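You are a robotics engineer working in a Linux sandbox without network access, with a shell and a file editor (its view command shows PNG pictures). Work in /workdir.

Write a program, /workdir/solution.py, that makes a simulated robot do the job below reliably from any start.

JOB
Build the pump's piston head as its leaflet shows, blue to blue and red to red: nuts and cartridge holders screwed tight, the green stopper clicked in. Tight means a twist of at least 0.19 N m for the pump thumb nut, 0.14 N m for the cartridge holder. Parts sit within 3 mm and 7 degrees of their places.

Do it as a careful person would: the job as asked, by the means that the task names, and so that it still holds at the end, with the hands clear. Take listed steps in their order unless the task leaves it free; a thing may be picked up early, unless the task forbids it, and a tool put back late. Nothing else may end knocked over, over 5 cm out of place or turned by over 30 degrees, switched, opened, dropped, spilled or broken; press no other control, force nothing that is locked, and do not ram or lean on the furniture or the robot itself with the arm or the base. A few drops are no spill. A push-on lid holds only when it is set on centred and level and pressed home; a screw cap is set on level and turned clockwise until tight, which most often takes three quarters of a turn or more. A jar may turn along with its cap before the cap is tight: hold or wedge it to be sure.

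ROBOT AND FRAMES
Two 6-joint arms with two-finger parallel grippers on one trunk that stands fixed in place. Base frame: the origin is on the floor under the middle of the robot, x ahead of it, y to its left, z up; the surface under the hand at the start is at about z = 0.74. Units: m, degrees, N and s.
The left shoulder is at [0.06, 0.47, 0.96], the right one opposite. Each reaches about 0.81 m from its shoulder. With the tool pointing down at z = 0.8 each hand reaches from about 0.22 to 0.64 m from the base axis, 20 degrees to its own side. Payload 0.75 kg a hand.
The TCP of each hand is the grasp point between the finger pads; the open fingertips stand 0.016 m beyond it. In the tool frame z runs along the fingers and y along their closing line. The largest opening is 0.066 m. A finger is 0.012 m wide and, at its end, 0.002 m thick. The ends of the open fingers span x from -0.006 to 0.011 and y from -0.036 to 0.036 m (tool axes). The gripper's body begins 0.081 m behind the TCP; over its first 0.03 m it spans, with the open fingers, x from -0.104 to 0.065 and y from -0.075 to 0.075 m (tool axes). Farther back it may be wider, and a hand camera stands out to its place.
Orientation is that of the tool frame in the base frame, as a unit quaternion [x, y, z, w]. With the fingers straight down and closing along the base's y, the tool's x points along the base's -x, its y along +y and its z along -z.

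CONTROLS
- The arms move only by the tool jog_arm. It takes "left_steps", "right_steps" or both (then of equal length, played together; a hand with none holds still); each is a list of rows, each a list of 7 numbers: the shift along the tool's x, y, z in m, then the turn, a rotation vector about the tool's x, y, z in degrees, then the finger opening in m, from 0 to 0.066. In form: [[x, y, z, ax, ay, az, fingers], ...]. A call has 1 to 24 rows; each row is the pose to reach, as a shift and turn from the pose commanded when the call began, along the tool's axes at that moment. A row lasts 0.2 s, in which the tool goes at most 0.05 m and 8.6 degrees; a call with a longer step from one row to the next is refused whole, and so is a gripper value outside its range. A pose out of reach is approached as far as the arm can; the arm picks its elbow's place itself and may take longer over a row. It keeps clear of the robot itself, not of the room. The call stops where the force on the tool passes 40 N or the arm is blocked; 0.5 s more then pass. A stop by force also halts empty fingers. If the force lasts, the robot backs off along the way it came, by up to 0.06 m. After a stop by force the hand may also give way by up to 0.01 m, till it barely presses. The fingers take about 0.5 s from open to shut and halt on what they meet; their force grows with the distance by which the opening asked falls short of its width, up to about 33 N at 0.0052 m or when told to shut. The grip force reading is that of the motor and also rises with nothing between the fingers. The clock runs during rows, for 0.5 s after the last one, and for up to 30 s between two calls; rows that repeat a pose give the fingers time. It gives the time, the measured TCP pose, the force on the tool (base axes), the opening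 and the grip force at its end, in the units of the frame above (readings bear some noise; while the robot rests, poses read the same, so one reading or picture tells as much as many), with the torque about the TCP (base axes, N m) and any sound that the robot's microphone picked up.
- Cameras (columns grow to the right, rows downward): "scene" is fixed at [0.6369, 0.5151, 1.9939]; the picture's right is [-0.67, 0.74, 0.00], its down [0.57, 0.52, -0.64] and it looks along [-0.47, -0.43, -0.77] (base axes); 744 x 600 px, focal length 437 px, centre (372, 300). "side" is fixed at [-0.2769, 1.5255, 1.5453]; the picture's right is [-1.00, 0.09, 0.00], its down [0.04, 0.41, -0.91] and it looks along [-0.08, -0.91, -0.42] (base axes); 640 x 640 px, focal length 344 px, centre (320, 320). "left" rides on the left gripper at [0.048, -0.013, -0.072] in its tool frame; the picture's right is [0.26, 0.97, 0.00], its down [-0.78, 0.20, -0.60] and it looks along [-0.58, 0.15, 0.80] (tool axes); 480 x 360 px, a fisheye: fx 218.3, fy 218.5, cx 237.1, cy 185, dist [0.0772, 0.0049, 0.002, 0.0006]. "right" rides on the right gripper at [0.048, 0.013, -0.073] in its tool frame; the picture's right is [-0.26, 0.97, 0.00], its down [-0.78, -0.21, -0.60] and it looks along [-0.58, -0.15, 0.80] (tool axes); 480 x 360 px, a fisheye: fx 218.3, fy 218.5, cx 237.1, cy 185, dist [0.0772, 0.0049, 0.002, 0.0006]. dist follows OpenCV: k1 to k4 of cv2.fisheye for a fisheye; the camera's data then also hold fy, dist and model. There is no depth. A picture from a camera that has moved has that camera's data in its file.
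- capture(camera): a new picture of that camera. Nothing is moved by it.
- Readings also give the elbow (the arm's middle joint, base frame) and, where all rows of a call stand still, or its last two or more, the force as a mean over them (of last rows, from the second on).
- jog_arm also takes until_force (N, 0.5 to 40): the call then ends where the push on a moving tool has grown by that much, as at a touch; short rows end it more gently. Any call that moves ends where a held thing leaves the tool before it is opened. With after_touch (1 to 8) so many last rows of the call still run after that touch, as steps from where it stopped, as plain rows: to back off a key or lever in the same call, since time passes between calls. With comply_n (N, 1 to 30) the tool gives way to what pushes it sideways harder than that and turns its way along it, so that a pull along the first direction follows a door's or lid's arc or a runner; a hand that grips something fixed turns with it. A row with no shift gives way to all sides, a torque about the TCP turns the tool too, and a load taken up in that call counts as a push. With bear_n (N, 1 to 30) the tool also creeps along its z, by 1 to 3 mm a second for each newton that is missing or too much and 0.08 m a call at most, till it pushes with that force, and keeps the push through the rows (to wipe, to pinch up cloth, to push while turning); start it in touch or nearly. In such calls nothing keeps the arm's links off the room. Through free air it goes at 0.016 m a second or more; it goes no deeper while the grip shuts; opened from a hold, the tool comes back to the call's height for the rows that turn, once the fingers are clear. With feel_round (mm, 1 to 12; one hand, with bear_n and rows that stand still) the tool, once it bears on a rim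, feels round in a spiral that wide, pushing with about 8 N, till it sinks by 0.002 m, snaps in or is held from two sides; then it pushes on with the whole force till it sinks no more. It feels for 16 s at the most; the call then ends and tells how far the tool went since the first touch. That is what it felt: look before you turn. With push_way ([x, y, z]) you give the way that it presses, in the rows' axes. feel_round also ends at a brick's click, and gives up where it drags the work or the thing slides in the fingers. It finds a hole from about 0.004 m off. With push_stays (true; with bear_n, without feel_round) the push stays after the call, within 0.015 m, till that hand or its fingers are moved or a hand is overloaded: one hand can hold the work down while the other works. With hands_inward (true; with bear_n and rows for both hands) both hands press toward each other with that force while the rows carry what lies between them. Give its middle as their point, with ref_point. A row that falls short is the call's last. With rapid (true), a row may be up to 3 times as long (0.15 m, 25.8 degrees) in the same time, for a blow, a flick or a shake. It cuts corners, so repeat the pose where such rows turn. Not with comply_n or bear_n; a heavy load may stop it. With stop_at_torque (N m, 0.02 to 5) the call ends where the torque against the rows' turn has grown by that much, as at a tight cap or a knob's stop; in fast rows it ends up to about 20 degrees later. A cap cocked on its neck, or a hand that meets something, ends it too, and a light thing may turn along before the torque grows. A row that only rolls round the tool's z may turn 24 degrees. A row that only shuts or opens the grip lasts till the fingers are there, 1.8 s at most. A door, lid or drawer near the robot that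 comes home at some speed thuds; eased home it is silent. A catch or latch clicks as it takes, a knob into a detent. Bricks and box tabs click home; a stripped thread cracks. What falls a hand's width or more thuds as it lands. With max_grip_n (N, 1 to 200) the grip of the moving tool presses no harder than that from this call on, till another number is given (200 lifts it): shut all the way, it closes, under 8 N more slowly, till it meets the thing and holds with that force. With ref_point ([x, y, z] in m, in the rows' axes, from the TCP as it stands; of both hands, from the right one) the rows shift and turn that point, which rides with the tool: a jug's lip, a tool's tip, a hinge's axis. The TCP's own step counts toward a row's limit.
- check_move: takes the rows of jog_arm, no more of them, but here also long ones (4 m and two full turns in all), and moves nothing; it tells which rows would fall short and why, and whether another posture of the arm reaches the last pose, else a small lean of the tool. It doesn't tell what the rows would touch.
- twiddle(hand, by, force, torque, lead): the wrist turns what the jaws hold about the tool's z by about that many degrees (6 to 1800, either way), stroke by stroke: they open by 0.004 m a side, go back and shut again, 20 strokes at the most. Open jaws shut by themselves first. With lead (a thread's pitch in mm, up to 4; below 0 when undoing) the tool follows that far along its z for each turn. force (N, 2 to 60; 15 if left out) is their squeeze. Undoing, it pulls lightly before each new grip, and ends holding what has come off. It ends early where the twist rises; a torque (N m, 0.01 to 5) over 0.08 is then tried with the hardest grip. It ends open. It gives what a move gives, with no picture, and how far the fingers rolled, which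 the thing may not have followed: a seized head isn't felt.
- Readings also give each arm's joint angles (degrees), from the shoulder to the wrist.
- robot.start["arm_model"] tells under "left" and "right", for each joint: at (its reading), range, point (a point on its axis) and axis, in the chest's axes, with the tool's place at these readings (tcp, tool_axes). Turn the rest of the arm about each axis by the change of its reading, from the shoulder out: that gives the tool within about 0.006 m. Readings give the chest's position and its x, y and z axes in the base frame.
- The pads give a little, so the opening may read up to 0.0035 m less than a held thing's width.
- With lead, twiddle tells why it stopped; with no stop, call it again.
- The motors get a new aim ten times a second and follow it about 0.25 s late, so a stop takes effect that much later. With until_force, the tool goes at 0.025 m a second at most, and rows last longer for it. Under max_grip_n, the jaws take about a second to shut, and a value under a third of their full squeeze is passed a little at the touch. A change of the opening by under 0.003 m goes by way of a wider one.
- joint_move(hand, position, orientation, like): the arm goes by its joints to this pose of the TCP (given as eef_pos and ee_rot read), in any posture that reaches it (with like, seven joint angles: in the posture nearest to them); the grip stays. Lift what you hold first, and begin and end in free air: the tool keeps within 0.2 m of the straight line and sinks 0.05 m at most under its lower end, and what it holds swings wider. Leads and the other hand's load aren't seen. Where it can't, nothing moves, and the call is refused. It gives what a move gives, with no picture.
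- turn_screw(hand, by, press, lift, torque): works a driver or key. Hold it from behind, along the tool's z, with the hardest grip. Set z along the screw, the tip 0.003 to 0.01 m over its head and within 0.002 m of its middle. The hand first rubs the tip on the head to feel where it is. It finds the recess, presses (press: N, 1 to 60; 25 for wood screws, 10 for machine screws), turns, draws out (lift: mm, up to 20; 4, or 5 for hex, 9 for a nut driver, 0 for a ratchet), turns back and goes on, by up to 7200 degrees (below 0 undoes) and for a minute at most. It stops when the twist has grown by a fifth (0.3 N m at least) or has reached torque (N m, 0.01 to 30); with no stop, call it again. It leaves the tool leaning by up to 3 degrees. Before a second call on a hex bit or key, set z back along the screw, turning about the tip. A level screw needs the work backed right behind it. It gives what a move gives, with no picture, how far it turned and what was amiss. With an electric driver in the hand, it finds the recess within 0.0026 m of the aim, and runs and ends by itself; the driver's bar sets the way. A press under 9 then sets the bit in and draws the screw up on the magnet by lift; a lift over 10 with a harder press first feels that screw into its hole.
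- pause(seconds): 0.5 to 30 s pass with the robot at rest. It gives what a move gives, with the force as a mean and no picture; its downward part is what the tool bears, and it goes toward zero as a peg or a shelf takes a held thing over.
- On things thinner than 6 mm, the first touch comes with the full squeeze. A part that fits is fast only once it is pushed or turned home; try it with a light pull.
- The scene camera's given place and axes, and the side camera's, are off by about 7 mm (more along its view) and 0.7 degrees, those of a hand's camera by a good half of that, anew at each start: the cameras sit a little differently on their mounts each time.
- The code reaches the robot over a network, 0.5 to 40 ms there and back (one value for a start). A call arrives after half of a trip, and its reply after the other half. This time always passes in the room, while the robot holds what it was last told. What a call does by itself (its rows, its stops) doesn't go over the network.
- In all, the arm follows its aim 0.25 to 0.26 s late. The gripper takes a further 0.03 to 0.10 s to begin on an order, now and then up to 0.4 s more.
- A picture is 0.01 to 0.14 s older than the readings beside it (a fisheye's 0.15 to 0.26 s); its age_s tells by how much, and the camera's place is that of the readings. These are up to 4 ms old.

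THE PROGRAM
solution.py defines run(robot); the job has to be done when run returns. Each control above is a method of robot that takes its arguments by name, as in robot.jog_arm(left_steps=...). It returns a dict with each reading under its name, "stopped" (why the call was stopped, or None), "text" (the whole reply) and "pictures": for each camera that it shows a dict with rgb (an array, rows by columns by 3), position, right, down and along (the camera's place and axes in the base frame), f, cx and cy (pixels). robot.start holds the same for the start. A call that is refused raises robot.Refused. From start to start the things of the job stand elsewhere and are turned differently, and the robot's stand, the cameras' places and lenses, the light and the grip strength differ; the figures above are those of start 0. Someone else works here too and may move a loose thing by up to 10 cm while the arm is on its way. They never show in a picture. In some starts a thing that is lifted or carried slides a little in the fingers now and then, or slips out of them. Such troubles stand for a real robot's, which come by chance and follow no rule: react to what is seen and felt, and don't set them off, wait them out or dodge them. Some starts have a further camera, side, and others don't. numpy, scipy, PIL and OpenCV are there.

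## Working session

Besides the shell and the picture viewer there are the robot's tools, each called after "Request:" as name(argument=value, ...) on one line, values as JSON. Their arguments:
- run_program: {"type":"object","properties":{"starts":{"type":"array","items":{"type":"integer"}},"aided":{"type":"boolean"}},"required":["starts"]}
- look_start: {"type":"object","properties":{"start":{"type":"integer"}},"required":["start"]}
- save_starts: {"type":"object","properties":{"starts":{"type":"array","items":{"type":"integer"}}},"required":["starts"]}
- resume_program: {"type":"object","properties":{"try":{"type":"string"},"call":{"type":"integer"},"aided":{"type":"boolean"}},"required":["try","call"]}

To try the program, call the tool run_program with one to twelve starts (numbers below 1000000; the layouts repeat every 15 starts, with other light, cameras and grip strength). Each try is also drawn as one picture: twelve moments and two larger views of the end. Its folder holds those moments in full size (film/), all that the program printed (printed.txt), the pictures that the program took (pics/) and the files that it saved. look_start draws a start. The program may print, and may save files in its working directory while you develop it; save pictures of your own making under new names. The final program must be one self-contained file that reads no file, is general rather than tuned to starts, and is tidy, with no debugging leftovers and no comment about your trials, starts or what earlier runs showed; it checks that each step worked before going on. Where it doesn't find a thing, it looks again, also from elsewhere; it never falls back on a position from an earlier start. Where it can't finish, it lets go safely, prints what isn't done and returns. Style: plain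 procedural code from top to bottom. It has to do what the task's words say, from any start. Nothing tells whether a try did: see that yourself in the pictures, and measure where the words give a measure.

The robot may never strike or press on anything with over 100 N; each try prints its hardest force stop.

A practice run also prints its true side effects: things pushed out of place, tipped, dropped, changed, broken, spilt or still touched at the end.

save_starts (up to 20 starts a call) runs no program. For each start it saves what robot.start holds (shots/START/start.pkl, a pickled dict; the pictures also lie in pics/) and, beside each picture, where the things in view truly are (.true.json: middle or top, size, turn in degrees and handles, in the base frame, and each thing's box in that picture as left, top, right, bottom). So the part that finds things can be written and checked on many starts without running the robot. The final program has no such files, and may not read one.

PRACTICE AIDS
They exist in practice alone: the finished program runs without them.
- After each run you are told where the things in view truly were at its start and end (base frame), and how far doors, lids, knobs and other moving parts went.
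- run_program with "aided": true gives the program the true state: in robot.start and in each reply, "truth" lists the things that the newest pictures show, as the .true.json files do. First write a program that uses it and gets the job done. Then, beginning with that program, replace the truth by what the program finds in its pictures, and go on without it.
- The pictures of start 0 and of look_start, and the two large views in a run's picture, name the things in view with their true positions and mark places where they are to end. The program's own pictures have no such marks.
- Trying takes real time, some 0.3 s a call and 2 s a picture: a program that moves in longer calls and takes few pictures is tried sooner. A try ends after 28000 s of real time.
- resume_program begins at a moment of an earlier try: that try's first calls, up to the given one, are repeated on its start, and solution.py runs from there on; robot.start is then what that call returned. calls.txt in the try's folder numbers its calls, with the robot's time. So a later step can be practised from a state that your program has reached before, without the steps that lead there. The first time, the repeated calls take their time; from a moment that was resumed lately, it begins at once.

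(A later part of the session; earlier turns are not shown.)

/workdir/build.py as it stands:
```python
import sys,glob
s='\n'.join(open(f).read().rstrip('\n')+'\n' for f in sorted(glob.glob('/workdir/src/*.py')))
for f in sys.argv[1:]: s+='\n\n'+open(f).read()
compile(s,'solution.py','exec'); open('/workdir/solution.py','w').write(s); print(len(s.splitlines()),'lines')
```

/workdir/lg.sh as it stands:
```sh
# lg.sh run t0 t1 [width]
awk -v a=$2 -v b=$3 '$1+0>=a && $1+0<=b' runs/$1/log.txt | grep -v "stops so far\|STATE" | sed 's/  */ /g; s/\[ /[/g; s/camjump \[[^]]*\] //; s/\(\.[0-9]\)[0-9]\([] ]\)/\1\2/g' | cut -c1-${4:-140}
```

```bash
cd /workdir && bash lg.sh 021_start56 0 999 135 | grep -v "regrip\|steer" | awk '/stroke quick/{n++; if(n>3 && n<14) next} {print}' | head -70
```

```text
 262.6 FIT pump head 0.00
 262.6 TAKE pump head right cost 12.0 direct False from [72.6 -213.9 0.4 -0.0 0.1] lean 35 cant 0 q [24. 63. 47. 37. 63. -85.] to [-132
 273.9 see v1 cam 0.76/255 fits 0.79/0.7 0.79/0.7 moved [0.2 0.4 -0.6 0.2 -0.0 0.2]
 275.6 glide [0.2 0.1 0.5 -0.1 -0.1 0.2] F [-13.4 -5.9 3.3] w 66.0
 277.0 gripped 33 N [1.2 0.0 1.8 0.1 -0.3 -0. ] F [-8.4 -3.1 6.5] w 49.6
 302.3 hold v2 cam 0.65/260 fits 0.66/0.4 0.66/0.4 0.66/0.4 moved [0.2 0.0 0.1 -0.2 -0.3 -0.1] at [-131.8 -1.4 21.5 -0.1 0.5]
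 303.9 glide [0.5 -1.9 -1.6 -0.1 0.0 -0.1] F [-1.4 -1.8 0.5] w 49.6
 303.9 hold v3 cam 0.60/214 fits 0.65/0.4 0.65/0.4 0.65/0.4 moved [-0. -0.0 -0.0 -0.0 0.0 -0.0] at [-131.5 -2.4 4.6 0.2 0.3]
 306.1 press [-131.5 -0.4 1.1 0.2 -0.3 ] F [-5.8 -8.6 3.9] w 49.6
 307.1 press [-131.3 -0.2 1.0 0.2 -0.3] F [-5.5 -10.7 6.7] w 49.6
 308.0 press [-131.2 0.0 1. 0.2 -0.4] F [-6. -9.9 5. ] w 49.6
 311.6 see v4 cam 0.65/313 fits 0.81/0.7 0.81/0.7 moved [0.2 -0.2 0.6 0.0 -0.0 -0.3]
 311.6 TAKE pump head left cost 1.4 direct True from [-131.7 -0.2 0.6 -0.0 -0.0] lean 15 cant 0 q [-56. 45. 77. 15. 65. -122.] to [0. 0
 321.2 see v5 cam 0.69/262 fits 0.78/0.7 0.78/0.7 moved [-0.1 0.6 -0.2 0.0 -0.0 -0.0]
 322.9 glide [-0.4 0.7 0.3 -0.0 -0.0 0.2] F [-2.9 4.3 2.2] w 65.6
 324.2 gripped 33 N [-0.2 0.5 1.8 -0.0 -0.1 0.1 ] F [-4.2 8.5 5.3] w 49.6
 332.3 hold v6 cam 0.97/77 fits 0.67/0.6 0.67/0.6 0.67/0.6 moved [-0.0 0.5 0.2 0.2 0.2 -0.0] at [-0.7 1.5 147.0 -0.0 -0.1]
 334.0 glide [0. 1. 2.2 0.3 0.0 0.0] F [0.7 -0.1 0.5] w 49.6
 334.0 hold v7 cam 0.97/80 fits 0.67/0.6 0.67/0.6 0.67/0.6 moved [-0. -0.0 -0.0 -0.0 0.0 0.0] at [0.1 1.4 135.1 0.0 -0.3]
 336.9 press [0.5 0.7 124.8 0.4 -0.5] F [-3.6 2.7 -0.6] w 49.6
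 337.9 press [0.2 0.5 123.5 0.6 -0.5] F [1.6 -1.3 0.3] w 49.6
 338.8 press [0.1 0.7 121.4 0.7 -0.6] F [0.9 -0.5 0.9] w 49.6
 340.0 sink 8 [0.2 0.9 114.9 0.6 -0.6] F [2.7 -2.5 0.2] w 49.6
 341.3 sink 10 [0.1 0.9 106.4 0.7 -0.6] F [1.8 -1.4 1.1] w 49.6
 342.6 sink 13 [0.0 0.6 95. 0.7 -0.8 ] F [0.6 0.1 1.2] w 49.6
 344.2 sink 17 [0.1 0.7 81.2 0.7 -0.7] F [-1.5 1.9 0.6] w 49.6
 344.2 WORKED pump head calls 7 reached 45.7 of 47.0 q [-37. 45. 59. -9. 66. 54.]
 347.4 SEATED pump head v8 cam 0.79/280 fits 0.79/0.7 0.79/0.7 [0.5 0.3 0.0 -0.2 0.4 -0.1 ]
 347.4 FIT thumb nut 0.06
 347.4 TAKE thumb nut left cost 0.2 direct True from [-182.9 74.5 -0.0 0.0 -0.0] lean 5 cant 0 q [-49. 27. 113. 1. 35. -10.] to [-0. 63
 351.6 see v9 cam 0.77/357 fits 0.80/0.8 0.80/0.8 moved [-0.4 0.6 0.4 0.1 0.2 -0.0]
 353.3 glide [-1.0 1.2 -1.3 0.3 0.3 -0.1] F [-3.1 1.3 3.2] w 39.6
 355.6 gripped 33 N [-0.7 0.5 -1.1 0.2 0.3 -0.1] F [-4.4 4.1 4.3] w 24.6
 359.5 hold v10 cam 0.69/597 fits 0.86/0.8 0.86/0.8 0.86/0.8 moved [0.1 -0.4 0.3 0.4 1.5 -0.0] at [-0.5 61.2 145.8 1.9 -0.0]
 361.2 glide [0.1 0.1 1.5 0.1 -0.3 -0.2] F [10.4 -7.9 -0.6] w 24.6
 361.2 hold v11 cam 0.70/582 fits 0.86/0.8 0.86/0.8 0.86/0.8 moved [0.0 -0.0 -0.0 -0.2 -0.0 -0.0] at [0.8 61.6 134.1 -0.1 0.0]
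 363.2 press [0.2 62.3 124.7 0.0 -0.5] F [1.4 -0.9 4.4] w 24.6
 364.1 press [-0.5 62.2 120.7 0.2 -0.8] F [-5.1 3.7 0.6] w 24.6
 364.1 WORKED thumb nut calls 2 reached 6.2 of 7.3 q [-37. 37. 68. 4. 68. 1.]
 367.1 SEATED thumb nut v12 cam 0.69/603 fits 0.36/0.3 0.81/0.8 0.81/0.8 0.81/0.8 [0.1 -0.5 6.0 0.4 -0.2 -0. ]
 367.1 STROKES left 0.0 [120. -170.]
 368.9 SEATED thumb nut v13 cam 0.74/657 fits 0.79/0.7 0.79/0.7 0.79/0.7 0.79/0.7 [-0.0 0.2 6.6 -0.7 0.4 -0. ]
 370.5 glide [1.0 -0. 0.2 -0.0 -0.3 0.1] F [2.5 -1. 3. ] w 41.6
 378.6 stroke quick 0.1 False tw 0.0 off [0.7 -0.3 2.1] turned -70 F [6.8 -5.8 0.7] w 23.2
 388.6 stroke quick 0.1 False tw 0.0 off [0.7 -0.7 1.0] turned -70 F [9.6 -8.3 -0.3] w 24.8
 397.9 stroke quick 0.1 False tw 0.0 off [0.2 -0.6 2.0] turned -70 F [10.4 -8.5 0.4] w 23.6
 440.6 TEXT 289 jog_arm stopped in row 13 (left hand): the torque grew by the amount asked; the commanded pose is now the measured one
 444.4 guess [-0.3 63.7 125.5 -0.0 0.2] F [-1.7 2.3 0. ] w 23.4
 448.3 TEXT 291 jog_arm stopped in row 16 (left hand): the torque grew by the amount asked; the commanded pose is now the measured one
 454.2 guess [0.6 65.7 122.7 -0.1 0.2 ] F [2.1 -1.5 4.6] w 23.4
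 454.2 stroke slow 0.2 True tw -0.0 off [0.6 2.7 -1.2] turned 33 F [2.1 -1.5 4.6] w 23.4
 455.6 guess [0.6 65.8 122.7 -0.1 0.2 ] F [2.4 -1.9 1.1] w 38.2
 461.6 SEATED thumb nut v14 cam 0.73/624 fits 0.84/0.8 0.83/0.8 0.81/0.8 0.43/0.4 [0.2 0.3 0.0 0.4 0.7 -0. ]
 461.6 PRINT The piston head is built.
 467.6 END real 287.6 cpu 7.15
```

```bash
cd /workdir && python3 build.py dev.py hooks.py
```

```text
1856 lines
```

Request:
run_program(starts=[62,63,64,65,66,67,69,70,71,72,73,74])

```text
start 62: the program ran to its end; ended at 1529 s after 1114 calls; force stops 0; side effects: none; picture: runs/022_start62/film.png
truly, at the start (base frame, m): pump piston middle [0.49, 0.4, 0.78], turned -90.0 degrees; guide bush middle [0.401, 0.378, 0.752], turned 53.0 degrees; wash seal middle [0.331, 0.289, 0.744], turned 12.0 degrees; piston seal middle [0.308, 0.008, 0.744], turned 41.0 degrees; pump piston middle [0.49, 0.35, 0.78], turned -90.0 degrees; guide bush middle [0.313, 0.24, 0.746], turned -9.0 degrees; wash seal middle [0.639, 0.346, 0.75], turned -137.0 degrees; piston seal middle [0.313, 0.364, 0.744], turned 170.0 degrees; wash housing middle [0.577, 0.336, 0.761], turned 89.0 degrees; pump head middle [0.582, -0.172, 0.767], turned -136.0 degrees; inlet check cartridge middle [0.499, -0.298, 0.756], turned -47.0 degrees; outlet check cartridge middle [0.474, -0.226, 0.762], turned -146.0 degrees; pump thumb nut middle [0.403, 0.314, 0.754], turned 126.0 degrees; cartridge holder middle [0.409, -0.124, 0.765], turned -15.0 degrees; pump thumb nut middle [0.36, -0.008, 0.754], turned 169.0 degrees; cartridge holder middle [0.416, 0.054, 0.765], turned 149.0 degrees
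truly, at the end (base frame, m): pump piston middle [0.555, 0.075, 0.808], turned -123.0 degrees; guide bush middle [0.555, 0.125, 0.806], turned 47.0 degrees; piston seal middle [0.165, -0.098, 0.055], turned -50.0 degrees; pump piston middle [0.555, 0.125, 0.808], turned -152.0 degrees; piston seal middle [0.335, 0.364, 0.744], turned 173.0 degrees; wash housing middle [0.555, 0.1, 0.811], turned 90.0 degrees; pump head middle [0.582, -0.172, 0.767], turned -136.0 degrees; inlet check cartridge middle [0.499, -0.298, 0.756], turned -47.0 degrees; outlet check cartridge middle [0.474, -0.226, 0.762], turned -146.0 degrees; pump thumb nut middle [0.403, 0.314, 0.754], turned 126.0 degrees; cartridge holder middle [0.409, -0.124, 0.765], turned -15.0 degrees; pump thumb nut middle [0.36, -0.008, 0.754], turned 169.0 degrees; cartridge holder middle [0.416, 0.054, 0.765], turned 149.0 degrees; purge stopper middle [0.534, -0.05, 0.776], turned 133.0 degrees
Looking again, as the left hand doesn't hold the guide bush.
Looking again, as the left hand doesn't hold the guide bush.
Looking again, as the left hand doesn't hold the guide bush.
Looking again, as the left hand doesn't hold the wash seal.
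Looking again, as the left hand doesn't hold the wash seal.
Looking again, as the left hand doesn't hold the wash seal.
Looking again, as the left hand doesn't hold the wash seal.
Looking again, as the left hand doesn't hold the wash seal.
Looking again, as the left hand doesn't hold the piston seal.
Looking again, as the left hand doesn't hold the piston seal.
Looking again, as the left hand doesn't hold the piston seal.
Looking again, as the left hand doesn't hold the piston seal.
Looking again, as the left hand doesn't hold the piston seal.
Looking again, as the left hand doesn't hold the piston seal.
Looking again, as the left hand doesn't hold the piston seal.
Gave up, as the left hand doesn't hold the piston seal. Not done: piston seal, piston seal, pump head, thumb nut, thumb nut, inlet cartridge, outlet cartridge, cartridge holder, cartridge holder, stopper.

start 63: the program ran to its end; ended at 1480 s after 980 calls; force stops 1, the hardest at 40 N; side effects: none; picture: runs/022_start63/film.png
truly, at the start (base frame, m): pump piston middle [0.49, 0.35, 0.78], turned -90.0 degrees; guide bush middle [0.425, 0.178, 0.752], turned -14.0 degrees; wash seal middle [0.307, 0.148, 0.744], turned -7.0 degrees; piston seal middle [0.43, 0.276, 0.75], turned -153.0 degrees; pump piston middle [0.49, 0.3, 0.78], turned -90.0 degrees; guide bush middle [0.381, -0.137, 0.752], turned -91.0 degrees; wash seal middle [0.391, 0.46, 0.744], turned -13.0 degrees; piston seal middle [0.412, 0.119, 0.75], turned 165.0 degrees; wash housing middle [0.528, 0.474, 0.755], turned 5.0 degrees; pump head middle [0.589, -0.144, 0.767], turned -105.0 degrees; inlet check cartridge middle [0.397, -0.204, 0.762], turned -146.0 degrees; outlet check cartridge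 middle [0.447, 0.097, 0.762], turned 126.0 degrees; pump thumb nut middle [0.31, 0.201, 0.748], turned -10.0 degrees; cartridge holder middle [0.444, -0.106, 0.765], turned 149.0 degrees; pump thumb nut middle [0.617, 0.205, 0.754], turned 95.0 degrees; cartridge holder middle [0.445, -0.378, 0.759], turned 144.0 degrees
truly, at the end (base frame, m): pump piston middle [0.554, 0.025, 0.808], turned -74.0 degrees; pump piston middle [0.554, 0.075, 0.808], turned -101.0 degrees; wash housing middle [0.553, 0.05, 0.811], turned -90.0 degrees; pump head middle [0.554, 0.05, 0.847], turned -90.0 degrees; outlet check cartridge middle [0.554, 0.024, 0.866], turned 161.0 degrees; pump thumb nut middle [0.554, -0.013, 0.868], turned 77.0 degrees; cartridge holder middle [0.561, 0.077, 0.886], turned 167.0 degrees; pump thumb nut middle [0.554, 0.113, 0.868], turned 63.0 degrees; cartridge holder middle [0.537, -0.345, 0.753], turned -98.0 degrees; purge stopper middle [0.37, -0.261, 0.753], turned 4.0 degrees
Looking again, as the left hand doesn't hold the cartridge holder.
Looking again, as a move was stopped in row 8 (right hand): the held thing left the tool; the commanded pose is now the measured one.
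Looking again, as a move was stopped in row 1 (right hand): the held thing left the tool; the commanded pose is now the measured one.
Looking again, as no loose cartridge holder is to be seen.
Looking again, as a move was stopped in row 3 (right hand): the held thing left the tool; the commanded pose is now the measured one.
Looking again, as a move was stopped in row 3 (right hand): the held thing left the tool; the commanded pose is now the measured one.
Looking again, as the right arm does not follow.
Gave up, as a move was stopped in row 3 (right hand): the force on the tool passed its limit at 40 N (the readings are from after the stop); the commanded pose is now the measured one. Not done: cartridge holder, cartridge holder, stopper.
The hands are not clear yet, as a move was stopped in row 3 (right hand): the held thing left the tool; the commanded pose is now the measured one.

start 64: the program ran to its end; ended at 1096 s after 633 calls; force stops 0; side effects: none; picture: runs/022_start64/film.png
truly, at the start (base frame, m): pump piston middle [0.44, 0.3, 0.78], turned -90.0 degrees; guide bush middle [0.326, 0.002, 0.752], turned 173.0 degrees; wash seal middle [0.388, 0.331, 0.75], turned -169.0 degrees; piston seal middle [0.43, 0.137, 0.75], turned 106.0 degrees; pump piston middle [0.44, 0.25, 0.78], turned -90.0 degrees; guide bush middle [0.267, 0.152, 0.746], turned 169.0 degrees; wash seal middle [0.317, 0.088, 0.75], turned 130.0 degrees; piston seal middle [0.399, 0.382, 0.744], turned -60.0 degrees; wash housing middle [0.575, 0.19, 0.761], turned 85.0 degrees; pump head middle [0.54, -0.225, 0.767], turned -90.0 degrees; inlet check cartridge middle [0.358, 0.048, 0.762], turned 104.0 degrees; outlet check cartridge middle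 [0.417, -0.019, 0.762], turned -177.0 degrees; pump thumb nut middle [0.266, -0.024, 0.748], turned -27.0 degrees; cartridge holder middle [0.262, 0.072, 0.759], turned -10.0 degrees; pump thumb nut middle [0.595, 0.066, 0.754], turned 68.0 degrees; cartridge holder middle [0.342, -0.328, 0.765], turned 76.0 degrees
truly, at the end (base frame, m): pump piston middle [0.506, -0.024, 0.808], turned -58.0 degrees; guide bush middle [0.507, 0.026, 0.806], turned 150.0 degrees; wash seal middle [0.506, -0.024, 0.816], turned -119.0 degrees; piston seal middle [0.506, 0.026, 0.83], turned 89.0 degrees; pump piston middle [0.506, 0.026, 0.808], turned -114.0 degrees; guide bush middle [0.506, -0.024, 0.806], turned -69.0 degrees; piston seal middle [0.506, -0.024, 0.83], turned 0.0 degrees; wash housing middle [0.506, 0.001, 0.811], turned 90.0 degrees; pump head middle [0.507, 0.001, 0.847], turned -90.0 degrees; inlet check cartridge middle [0.506, 0.026, 0.866], turned 113.0 degrees; outlet check cartridge middle [0.506, -0.024, 0.866], turned -177.0 degrees; pump thumb nut middle [0.506, 0.064, 0.868], turned 42.0 degrees; cartridge holder middle [0.506, 0.026, 0.879], turned 45.0 degrees; pump thumb nut middle [0.506, -0.062, 0.868], turned 56.0 degrees; cartridge holder middle [0.507, -0.024, 0.879], turned 11.0 degrees; purge stopper middle [0.507, 0.001, 0.882], turned 174.0 degrees
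Looking again, as the stopper is not where it was expected.
Looking again, as the right hand is held up.
The piston head is built.

start 65: the program ran to its end; ended at 1245 s after 616 calls; force stops 0; side effects: none; picture: runs/022_start65/film.png
truly, at the start (base frame, m): pump piston middle [0.49, 0.3, 0.78], turned -90.0 degrees; guide bush middle [0.401, 0.128, 0.752], turned 27.0 degrees; wash seal middle [0.426, 0.329, 0.75], turned -80.0 degrees; piston seal middle [0.37, 0.325, 0.75], turned -46.0 degrees; pump piston middle [0.49, 0.25, 0.78], turned -90.0 degrees; guide bush middle [0.323, 0.152, 0.746], turned -3.0 degrees; wash seal middle [0.454, 0.084, 0.75], turned 56.0 degrees; piston seal middle [0.532, 0.26, 0.75], turned 66.0 degrees; wash housing middle [0.59, 0.225, 0.761], turned -90.0 degrees; pump head middle [0.59, -0.225, 0.767], turned -90.0 degrees; inlet check cartridge middle [0.444, 0.011, 0.762], turned 16.0 degrees; outlet check cartridge middle [0.445, -0.094, 0.762], turned 117.0 degrees; pump thumb nut middle [0.328, -0.024, 0.748], turned -82.0 degrees; cartridge holder middle [0.393, -0.053, 0.765], turned -122.0 degrees; pump thumb nut middle [0.437, -0.294, 0.754], turned 42.0 degrees; cartridge holder middle [0.39, -0.103, 0.765], turned -29.0 degrees
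truly, at the end (base frame, m): wash housing middle [0.556, 0.0, 0.811], turned -90.0 degrees; pump head middle [0.556, 0.001, 0.847], turned -90.0 degrees; outlet check cartridge middle [0.555, -0.024, 0.866], turned 79.0 degrees; pump thumb nut middle [0.555, 0.064, 0.868], turned -148.0 degrees; cartridge holder middle [0.555, 0.026, 0.879], turned -121.0 degrees; pump thumb nut middle [0.555, -0.062, 0.868], turned -40.0 degrees; cartridge holder middle [0.556, -0.024, 0.879], turned -87.0 degrees; purge stopper middle [0.556, 0.001, 0.882], turned -31.0 degrees
The piston head is built.

start 66: the program ran to its end; ended at 1337 s after 680 calls; force stops 0; side effects: none; picture: runs/022_start66/film.png
truly, at the start (base frame, m): pump piston middle [0.54, 0.2, 0.78], turned -90.0 degrees; guide bush middle [0.415, 0.04, 0.752], turned 42.0 degrees; wash seal middle [0.546, 0.101, 0.75], turned 149.0 degrees; piston seal middle [0.455, -0.015, 0.75], turned -102.0 degrees; pump piston middle [0.54, 0.15, 0.78], turned -90.0 degrees; guide bush middle [0.521, 0.328, 0.746], turned 159.0 degrees; wash seal middle [0.524, 0.046, 0.75], turned 116.0 degrees; wash housing middle [0.64, 0.125, 0.761], turned -90.0 degrees; pump head middle [0.631, -0.31, 0.767], turned -46.0 degrees; inlet check cartridge middle [0.357, -0.036, 0.756], turned 102.0 degrees; outlet check cartridge middle [0.444, -0.183, 0.762], turned -25.0 degrees; pump thumb nut middle [0.429, -0.276, 0.754], turned 153.0 degrees; cartridge holder middle [0.747, -0.365, 0.759], turned 155.0 degrees; pump thumb nut middle [0.413, -0.132, 0.754], turned -112.0 degrees; cartridge holder middle [0.492, -0.301, 0.765], turned 59.0 degrees; purge stopper middle [0.508, -0.5,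 0.77], turned -120.0 degrees
truly, at the end (base frame, m): pump piston middle [0.607, -0.073, 0.808], turned -134.0 degrees; guide bush middle [0.607, -0.073, 0.806], turned 57.0 degrees; wash seal middle [0.607, -0.123, 0.816], turned 105.0 degrees; piston seal middle [0.607, -0.073, 0.83], turned -100.0 degrees; pump piston middle [0.608, -0.123, 0.808], turned -154.0 degrees; guide bush middle [0.608, -0.123, 0.806], turned 72.0 degrees; wash seal middle [0.607, -0.073, 0.816], turned 102.0 degrees; wash housing middle [0.608, -0.098, 0.811], turned -90.0 degrees; pump head middle [0.608, -0.098, 0.847], turned -90.0 degrees; inlet check cartridge middle [0.608, -0.073, 0.866], turned 110.0 degrees; cartridge holder middle [0.608, -0.073, 0.879], turned -170.0 degrees; pump thumb nut middle [0.608, -0.161, 0.868], turned -149.0 degrees; cartridge holder middle [0.608, -0.123, 0.879], turned 115.0 degrees; purge stopper middle [0.608, -0.098, 0.882], turned 2.0 degrees
The piston head is built.

start 67: the program ran to its end; ended at 1126 s after 617 calls; force stops 0; side effects: none; picture: runs/022_start67/film.png
truly, at the start (base frame, m): pump piston middle [0.44, 0.3, 0.78], turned -90.0 degrees; guide bush middle [0.335, 0.198, 0.752], turned -161.0 degrees; wash seal middle [0.485, 0.291, 0.75], turned -125.0 degrees; piston seal middle [0.275, -0.125, 0.744], turned 62.0 degrees; pump piston middle [0.44, 0.25, 0.78], turned -90.0 degrees; guide bush middle [0.384, 0.264, 0.752], turned 158.0 degrees; wash seal middle [0.48, 0.16, 0.75], turned 163.0 degrees; piston seal middle [0.326, 0.299, 0.75], turned -83.0 degrees; wash housing middle [0.555, 0.198, 0.761], turned 94.0 degrees; pump head middle [0.512, -0.189, 0.767], turned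 113.0 degrees; inlet check cartridge middle [0.384, -0.104, 0.762], turned 170.0 degrees; outlet check cartridge middle [0.281, -0.07, 0.756], turned 121.0 degrees; pump thumb nut middle [0.284, -0.227, 0.751], turned -3.0 degrees; cartridge holder middle [0.313, -0.02, 0.765], turned -113.0 degrees; pump thumb nut middle [0.285, 0.126, 0.75], turned -75.0 degrees; cartridge holder middle [0.366, -0.047, 0.765], turned -21.0 degrees
truly, at the end (base frame, m): pump piston middle [0.505, -0.025, 0.808], turned -66.0 degrees; pump piston middle [0.505, 0.025, 0.808], turned -118.0 degrees; guide bush middle [0.506, -0.025, 0.806], turned 58.0 degrees; wash housing middle [0.505, -0.001, 0.811], turned 90.0 degrees; pump head middle [0.505, 0.0, 0.847], turned -90.0 degrees; outlet check cartridge middle [0.505, -0.026, 0.866], turned 78.0 degrees; pump thumb nut middle [0.505, -0.063, 0.868], turned -141.0 degrees; cartridge holder middle [0.506, -0.025, 0.879], turned -93.0 degrees; pump thumb nut middle [0.506, 0.063, 0.868], turned 3.0 degrees; cartridge holder middle [0.505, 0.025, 0.879], turned -11.0 degrees; purge stopper middle [0.505, 0.0, 0.882], turned -17.0 degrees
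Looking again, as the left hand doesn't hold the wash seal.
Looking again, as a move was stopped in row 7 (right hand): the held thing left the tool; the commanded pose is now the measured one.
The piston head is built.

start 69: the program ran to its end; ended at 1883 s after 1171 calls; force stops 0; side effects: none; picture: runs/022_start69/film.png
truly, at the start (base frame, m): pump piston middle [0.44, 0.25, 0.78], turned -90.0 degrees; guide bush middle [0.324, -0.042, 0.752], turned -18.0 degrees; wash seal middle [0.505, 0.221, 0.75], turned 79.0 degrees; piston seal middle [0.349, 0.164, 0.75], turned 83.0 degrees; pump piston middle [0.44, 0.2, 0.78], turned -90.0 degrees; guide bush middle [0.418, -0.171, 0.752], turned 93.0 degrees; wash seal middle [0.31, 0.275, 0.75], turned 117.0 degrees; piston seal middle [0.425, -0.027, 0.75], turned 105.0 degrees; wash housing middle [0.521, 0.101, 0.761], turned -1.0 degrees; pump head middle [0.54, -0.275, 0.767], turned -90.0 degrees; inlet check cartridge middle [0.264, -0.103, 0.756], turned -6.0 degrees; outlet check cartridge middle [0.463, -0.17, 0.762], turned -179.0 degrees; pump thumb nut middle [0.327, -0.257, 0.754], turned -18.0 degrees; cartridge holder middle [0.376, -0.094, 0.765], turned -73.0 degrees; pump thumb nut middle [0.375, -0.372, 0.754], turned 165.0 degrees; cartridge holder middle [0.404, -0.215, 0.765], turned -70.0 degrees
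truly, at the end (base frame, m): guide bush middle [0.506, -0.024, 0.806], turned -21.0 degrees; pump piston middle [0.506, -0.024, 0.808], turned -149.0 degrees; wash housing middle [0.506, -0.049, 0.811], turned -89.0 degrees; pump head middle [0.506, -0.049, 0.847], turned -89.0 degrees; outlet check cartridge middle [0.463, -0.17, 0.762], turned -179.0 degrees; pump thumb nut middle [0.505, 0.014, 0.868], turned -161.0 degrees; cartridge holder middle [0.376, -0.094, 0.765], turned -74.0 degrees; pump thumb nut middle [0.375, -0.372, 0.754], turned 165.0 degrees; cartridge holder middle [0.404, -0.215, 0.765], turned -70.0 degrees; purge stopper middle [0.276, -0.19, 0.77], turned -140.0 degrees; pump drive block middle [0.506, -0.049, 0.809], turned -89.0 degrees; pump kit tray middle [0.455, -0.05, 0.752], turned -90.0 degrees; piston head leaflet middle [0.751, -0.029, 0.873], turned -96.0 degrees
Looking again, as the left hand doesn't hold the wash seal.
Looking again, as the wash seal is not on its guide.
Looking again, as the thumb nut does not get tight.
Looking again, as the thumb nut does not get tight.
Looking again, as the thumb nut does not get tight.
Looking again, as a move was stopped in row 3 (left hand): the held thing left the tool; the commanded pose is now the measured one.
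Looking again, as the thumb nut does not get tight.
Looking again, as the left hand doesn't hold the thumb nut.
Looking again, as the right arm does not follow.
Gave up, as the right arm does not follow. Not done: thumb nut, thumb nut, inlet cartridge, outlet cartridge, cartridge holder, cartridge holder, stopper.
The hands are not clear yet, as the right arm does not follow.
The hands are not clear yet, as the right arm does not follow.
The hands are not clear yet, as the right arm does not follow.

start 70: the program ran to its end; ended at 1861 s after 1089 calls; force stops 0; side effects: none; picture: runs/022_start70/film.png
truly, at the start (base frame, m): pump piston middle [0.49, 0.3, 0.78], turned -90.0 degrees; guide bush middle [0.365, -0.001, 0.752], turned -118.0 degrees; wash seal middle [0.397, 0.249, 0.75], turned 85.0 degrees; piston seal middle [0.633, 0.397, 0.744], turned 40.0 degrees; pump piston middle [0.49, 0.25, 0.78], turned -90.0 degrees; guide bush middle [0.313, -0.174, 0.746], turned 135.0 degrees; wash seal middle [0.52, 0.176, 0.75], turned 77.0 degrees; piston seal middle [0.412, 0.385, 0.744], turned 109.0 degrees; wash housing middle [0.59, 0.225, 0.761], turned -90.0 degrees; pump head middle [0.59, -0.225, 0.767], turned -90.0 degrees; inlet check cartridge middle [0.358, -0.242, 0.762], turned -29.0 degrees; outlet check cartridge middle [0.717, -0.262, 0.756], turned 17.0 degrees; pump thumb nut middle [0.408, 0.199, 0.754], turned 10.0 degrees; cartridge holder middle [0.382, -0.111, 0.765], turned -70.0 degrees; pump thumb nut middle [0.365, 0.297, 0.754], turned -81.0 degrees; cartridge holder middle [0.464, -0.269, 0.765], turned 135.0 degrees
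truly, at the end (base frame, m): wash housing middle [0.556, 0.001, 0.811], turned -90.0 degrees; pump head middle [0.557, 0.001, 0.847], turned -89.0 degrees; outlet check cartridge middle [0.557, -0.024, 0.866], turned 57.0 degrees; pump thumb nut middle [0.556, 0.064, 0.868], turned -94.0 degrees; cartridge holder middle [0.557, 0.026, 0.879], turned 69.0 degrees; pump thumb nut middle [0.557, -0.062, 0.868], turned -13.0 degrees; cartridge holder middle [0.557, -0.024, 0.879], turned 19.0 degrees; purge stopper middle [0.557, 0.001, 0.882], turned 75.0 degrees
Looking again, as the right hand doesn't hold the thumb nut.
Looking again, as the left hand doesn't hold the cartridge holder.
Looking again, as the left hand doesn't hold the cartridge holder.
Looking again, as the left hand doesn't hold the cartridge holder.
Looking again, as the cartridge holder sits awkwardly in the fingers.
Looking again, as the cartridge holder is not on its guide.
Looking again, as the cartridge holder is not on its guide.
Looking again, as the cartridge holder is not on its guide.
The piston head is built.

start 71: the program ran to its end; ended at 984 s after 560 calls; force stops 0; side effects: none; picture: runs/022_start71/film.png
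truly, at the start (base frame, m): pump piston middle [0.44, 0.4, 0.78], turned -90.0 degrees; guide bush middle [0.338, 0.084, 0.752], turned -89.0 degrees; wash seal middle [0.404, 0.292, 0.75], turned -79.0 degrees; piston seal middle [0.276, 0.227, 0.744], turned -8.0 degrees; pump piston middle [0.44, 0.35, 0.78], turned -90.0 degrees; guide bush middle [0.383, 0.429, 0.752], turned -151.0 degrees; wash seal middle [0.353, 0.522, 0.744], turned 174.0 degrees; piston seal middle [0.413, 0.206, 0.75], turned -95.0 degrees; wash housing middle [0.54, 0.325, 0.761], turned -90.0 degrees; pump head middle [0.578, -0.114, 0.767], turned 94.0 degrees; inlet check cartridge middle [0.348, -0.033, 0.762], turned -169.0 degrees; outlet check cartridge middle [0.342, -0.115, 0.762], turned 81.0 degrees; pump thumb nut middle [0.395, -0.213, 0.754], turned -85.0 degrees; cartridge holder middle [0.511, -0.121, 0.765], turned 36.0 degrees; pump thumb nut middle [0.322, 0.175, 0.754], turned -1.0 degrees; cartridge holder middle [0.269, 0.137, 0.759], turned 68.0 degrees
truly, at the end (base frame, m): wash housing middle [0.505, 0.1, 0.811], turned -90.0 degrees; pump head middle [0.506, 0.1, 0.847], turned -90.0 degrees; pump thumb nut middle [0.505, 0.037, 0.868], turned -6.0 degrees; cartridge holder middle [0.506, 0.075, 0.879], turned 105.0 degrees; pump thumb nut middle [0.505, 0.163, 0.868], turned -38.0 degrees; cartridge holder middle [0.506, 0.125, 0.879], turned 73.0 degrees; purge stopper middle [0.506, 0.1, 0.882], turned -29.0 degrees
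Looking again, as a move was stopped in row 2 (left hand): the held thing left the tool; the commanded pose is now the measured one.
The piston head is built.

start 72: the program ran to its end; ended at 1022 s after 524 calls; force stops 0; side effects: none; picture: runs/022_start72/film.png
truly, at the start (base frame, m): pump piston middle [0.44, 0.3, 0.78], turned -90.0 degrees; guide bush middle [0.267, 0.168, 0.746], turned 165.0 degrees; wash seal middle [0.596, 0.155, 0.75], turned -65.0 degrees; piston seal middle [0.428, 0.125, 0.75], turned 179.0 degrees; pump piston middle [0.44, 0.25, 0.78], turned -90.0 degrees; guide bush middle [0.261, 0.283, 0.746], turned -21.0 degrees; wash seal middle [0.263, 0.04, 0.744], turned -81.0 degrees; piston seal middle [0.314, 0.232, 0.75], turned 75.0 degrees; wash housing middle [0.524, 0.194, 0.761], turned 75.0 degrees; pump head middle [0.54, -0.225, 0.767], turned -90.0 degrees; inlet check cartridge middle [0.271, -0.149, 0.756], turned 174.0 degrees; outlet check cartridge middle [0.47, -0.288, 0.762], turned 138.0 degrees; pump thumb nut middle [0.317, -0.011, 0.754], turned 123.0 degrees; cartridge holder middle [0.335, -0.11, 0.765], turned 2.0 degrees; pump thumb nut middle [0.329, 0.173, 0.754], turned -98.0 degrees; cartridge holder middle [0.359, -0.327, 0.765], turned -99.0 degrees
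truly, at the end (base frame, m): pump piston middle [0.506, -0.025, 0.808], turned -56.0 degrees; guide bush middle [0.506, -0.025, 0.806], turned -68.0 degrees; wash seal middle [0.506, 0.025, 0.816], turned -125.0 degrees; piston seal middle [0.505, 0.025, 0.83], turned 164.0 degrees; pump piston middle [0.506, 0.025, 0.808], turned -163.0 degrees; guide bush middle [0.506, 0.025, 0.806], turned 43.0 degrees; wash seal middle [0.506, -0.025, 0.816], turned -113.0 degrees; piston seal middle [0.506, -0.025, 0.83], turned -169.0 degrees; wash housing middle [0.505, 0.0, 0.811], turned 90.0 degrees; pump head middle [0.505, 0.0, 0.847], turned -90.0 degrees; inlet check cartridge middle [0.505, 0.025, 0.866], turned -159.0 degrees; outlet check cartridge middle [0.505, -0.025, 0.866], turned -147.0 degrees; pump thumb nut middle [0.506, 0.063, 0.868], turned 73.0 degrees; cartridge holder middle [0.505, 0.025, 0.879], turned 22.0 degrees; pump thumb nut middle [0.506, -0.063, 0.868], turned 179.0 degrees; cartridge holder middle [0.505, -0.025, 0.879], turned -2.0 degrees
The piston head is built.

start 73: the program ran to its end; ended at 1266 s after 655 calls; force stops 0; side effects: none; picture: runs/022_start73/film.png
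truly, at the start (base frame, m): pump piston middle [0.49, 0.25, 0.78], turned -90.0 degrees; guide bush middle [0.387, 0.021, 0.752], turned -151.0 degrees; wash seal middle [0.375, 0.252, 0.75], turned 36.0 degrees; piston seal middle [0.563, 0.282, 0.75], turned -62.0 degrees; pump piston middle [0.49, 0.2, 0.78], turned -90.0 degrees; guide bush middle [0.449, 0.104, 0.752], turned -59.0 degrees; wash seal middle [0.521, 0.359, 0.744], turned -104.0 degrees; piston seal middle [0.361, 0.1, 0.75], turned 71.0 degrees; wash housing middle [0.59, 0.175, 0.761], turned -90.0 degrees; pump head middle [0.59, -0.275, 0.767], turned -90.0 degrees; inlet check cartridge middle [0.418, -0.285, 0.762], turned 104.0 degrees; outlet check cartridge middle [0.43, -0.325, 0.762], turned 106.0 degrees; pump thumb nut middle [0.325, -0.194, 0.748], turned 4.0 degrees; cartridge holder middle [0.378, -0.308, 0.765], turned -76.0 degrees; pump thumb nut middle [0.647, -0.201, 0.754], turned 179.0 degrees; cartridge holder middle [0.37, -0.242, 0.765], turned -114.0 degrees
truly, at the end (base frame, m): pump piston middle [0.555, -0.076, 0.808], turned 169.0 degrees; pump piston middle [0.555, -0.026, 0.808], turned -164.0 degrees; wash housing middle [0.555, -0.051, 0.811], turned -90.0 degrees; pump head middle [0.555, -0.05, 0.847], turned -90.0 degrees; inlet check cartridge middle [0.555, -0.026, 0.866], turned -143.0 degrees; outlet check cartridge middle [0.555, -0.076, 0.866], turned 177.0 degrees; pump thumb nut middle [0.555, -0.114, 0.868], turned -5.0 degrees; cartridge holder middle [0.555, -0.075, 0.879], turned -1.0 degrees; pump thumb nut middle [0.555, 0.012, 0.868], turned 173.0 degrees; cartridge holder middle [0.555, -0.025, 0.879], turned -34.0 degrees; purge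 stopper middle [0.555, -0.05, 0.882], turned 120.0 degrees
Looking again, as a move was stopped in row 10 (right hand): the held thing left the tool; the commanded pose is now the measured one.
Looking again, as the right hand doesn't hold the piston seal.
The piston head is built.

start 74: the program ran to its end; ended at 1463 s after 794 calls; force stops 0; side effects: none; picture: runs/022_start74/film.png
truly, at the start (base frame, m): pump piston middle [0.49, 0.35, 0.78], turned -90.0 degrees; guide bush middle [0.412, 0.447, 0.746], turned 44.0 degrees; wash seal middle [0.442, 0.275, 0.75], turned 141.0 degrees; piston seal middle [0.454, 0.047, 0.75], turned -119.0 degrees; pump piston middle [0.49, 0.3, 0.78], turned -90.0 degrees; guide bush middle [0.362, 0.223, 0.752], turned -153.0 degrees; wash seal middle [0.642, 0.237, 0.75], turned -172.0 degrees; piston seal middle [0.466, -0.07, 0.75], turned 2.0 degrees; wash housing middle [0.59, 0.275, 0.761], turned -90.0 degrees; pump head middle [0.58, -0.146, 0.767], turned 52.0 degrees; inlet check cartridge middle [0.388, -0.091, 0.762], turned 176.0 degrees; outlet check cartridge middle [0.606, -0.282, 0.762], turned -72.0 degrees; pump thumb nut middle [0.401, 0.178, 0.754], turned -173.0 degrees; cartridge holder middle [0.441, -0.262, 0.765], turned 147.0 degrees; pump thumb nut middle [0.333, -0.028, 0.75], turned -120.0 degrees; cartridge holder middle [0.33, -0.08, 0.759], turned 50.0 degrees
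truly, at the end (base frame, m): pump piston middle [0.56, 0.026, 0.808], turned -162.0 degrees; guide bush middle [0.559, 0.076, 0.806], turned -97.0 degrees; wash housing middle [0.559, 0.051, 0.811], turned -90.0 degrees; pump head middle [0.559, 0.051, 0.847], turned -90.0 degrees; pump thumb nut middle [0.559, 0.114, 0.868], turned 166.0 degrees; cartridge holder middle [0.559, 0.026, 0.879], turned 60.0 degrees; pump thumb nut middle [0.56, -0.012, 0.868], turned -52.0 degrees; cartridge holder middle [0.559, 0.076, 0.879], turned 69.0 degrees; purge stopper middle [0.559, 0.051, 0.882], turned 53.0 degrees
Looking again, as the cartridge holder does not get tight.
Looking again, as the cartridge holder does not get tight.
The piston head is built.
```

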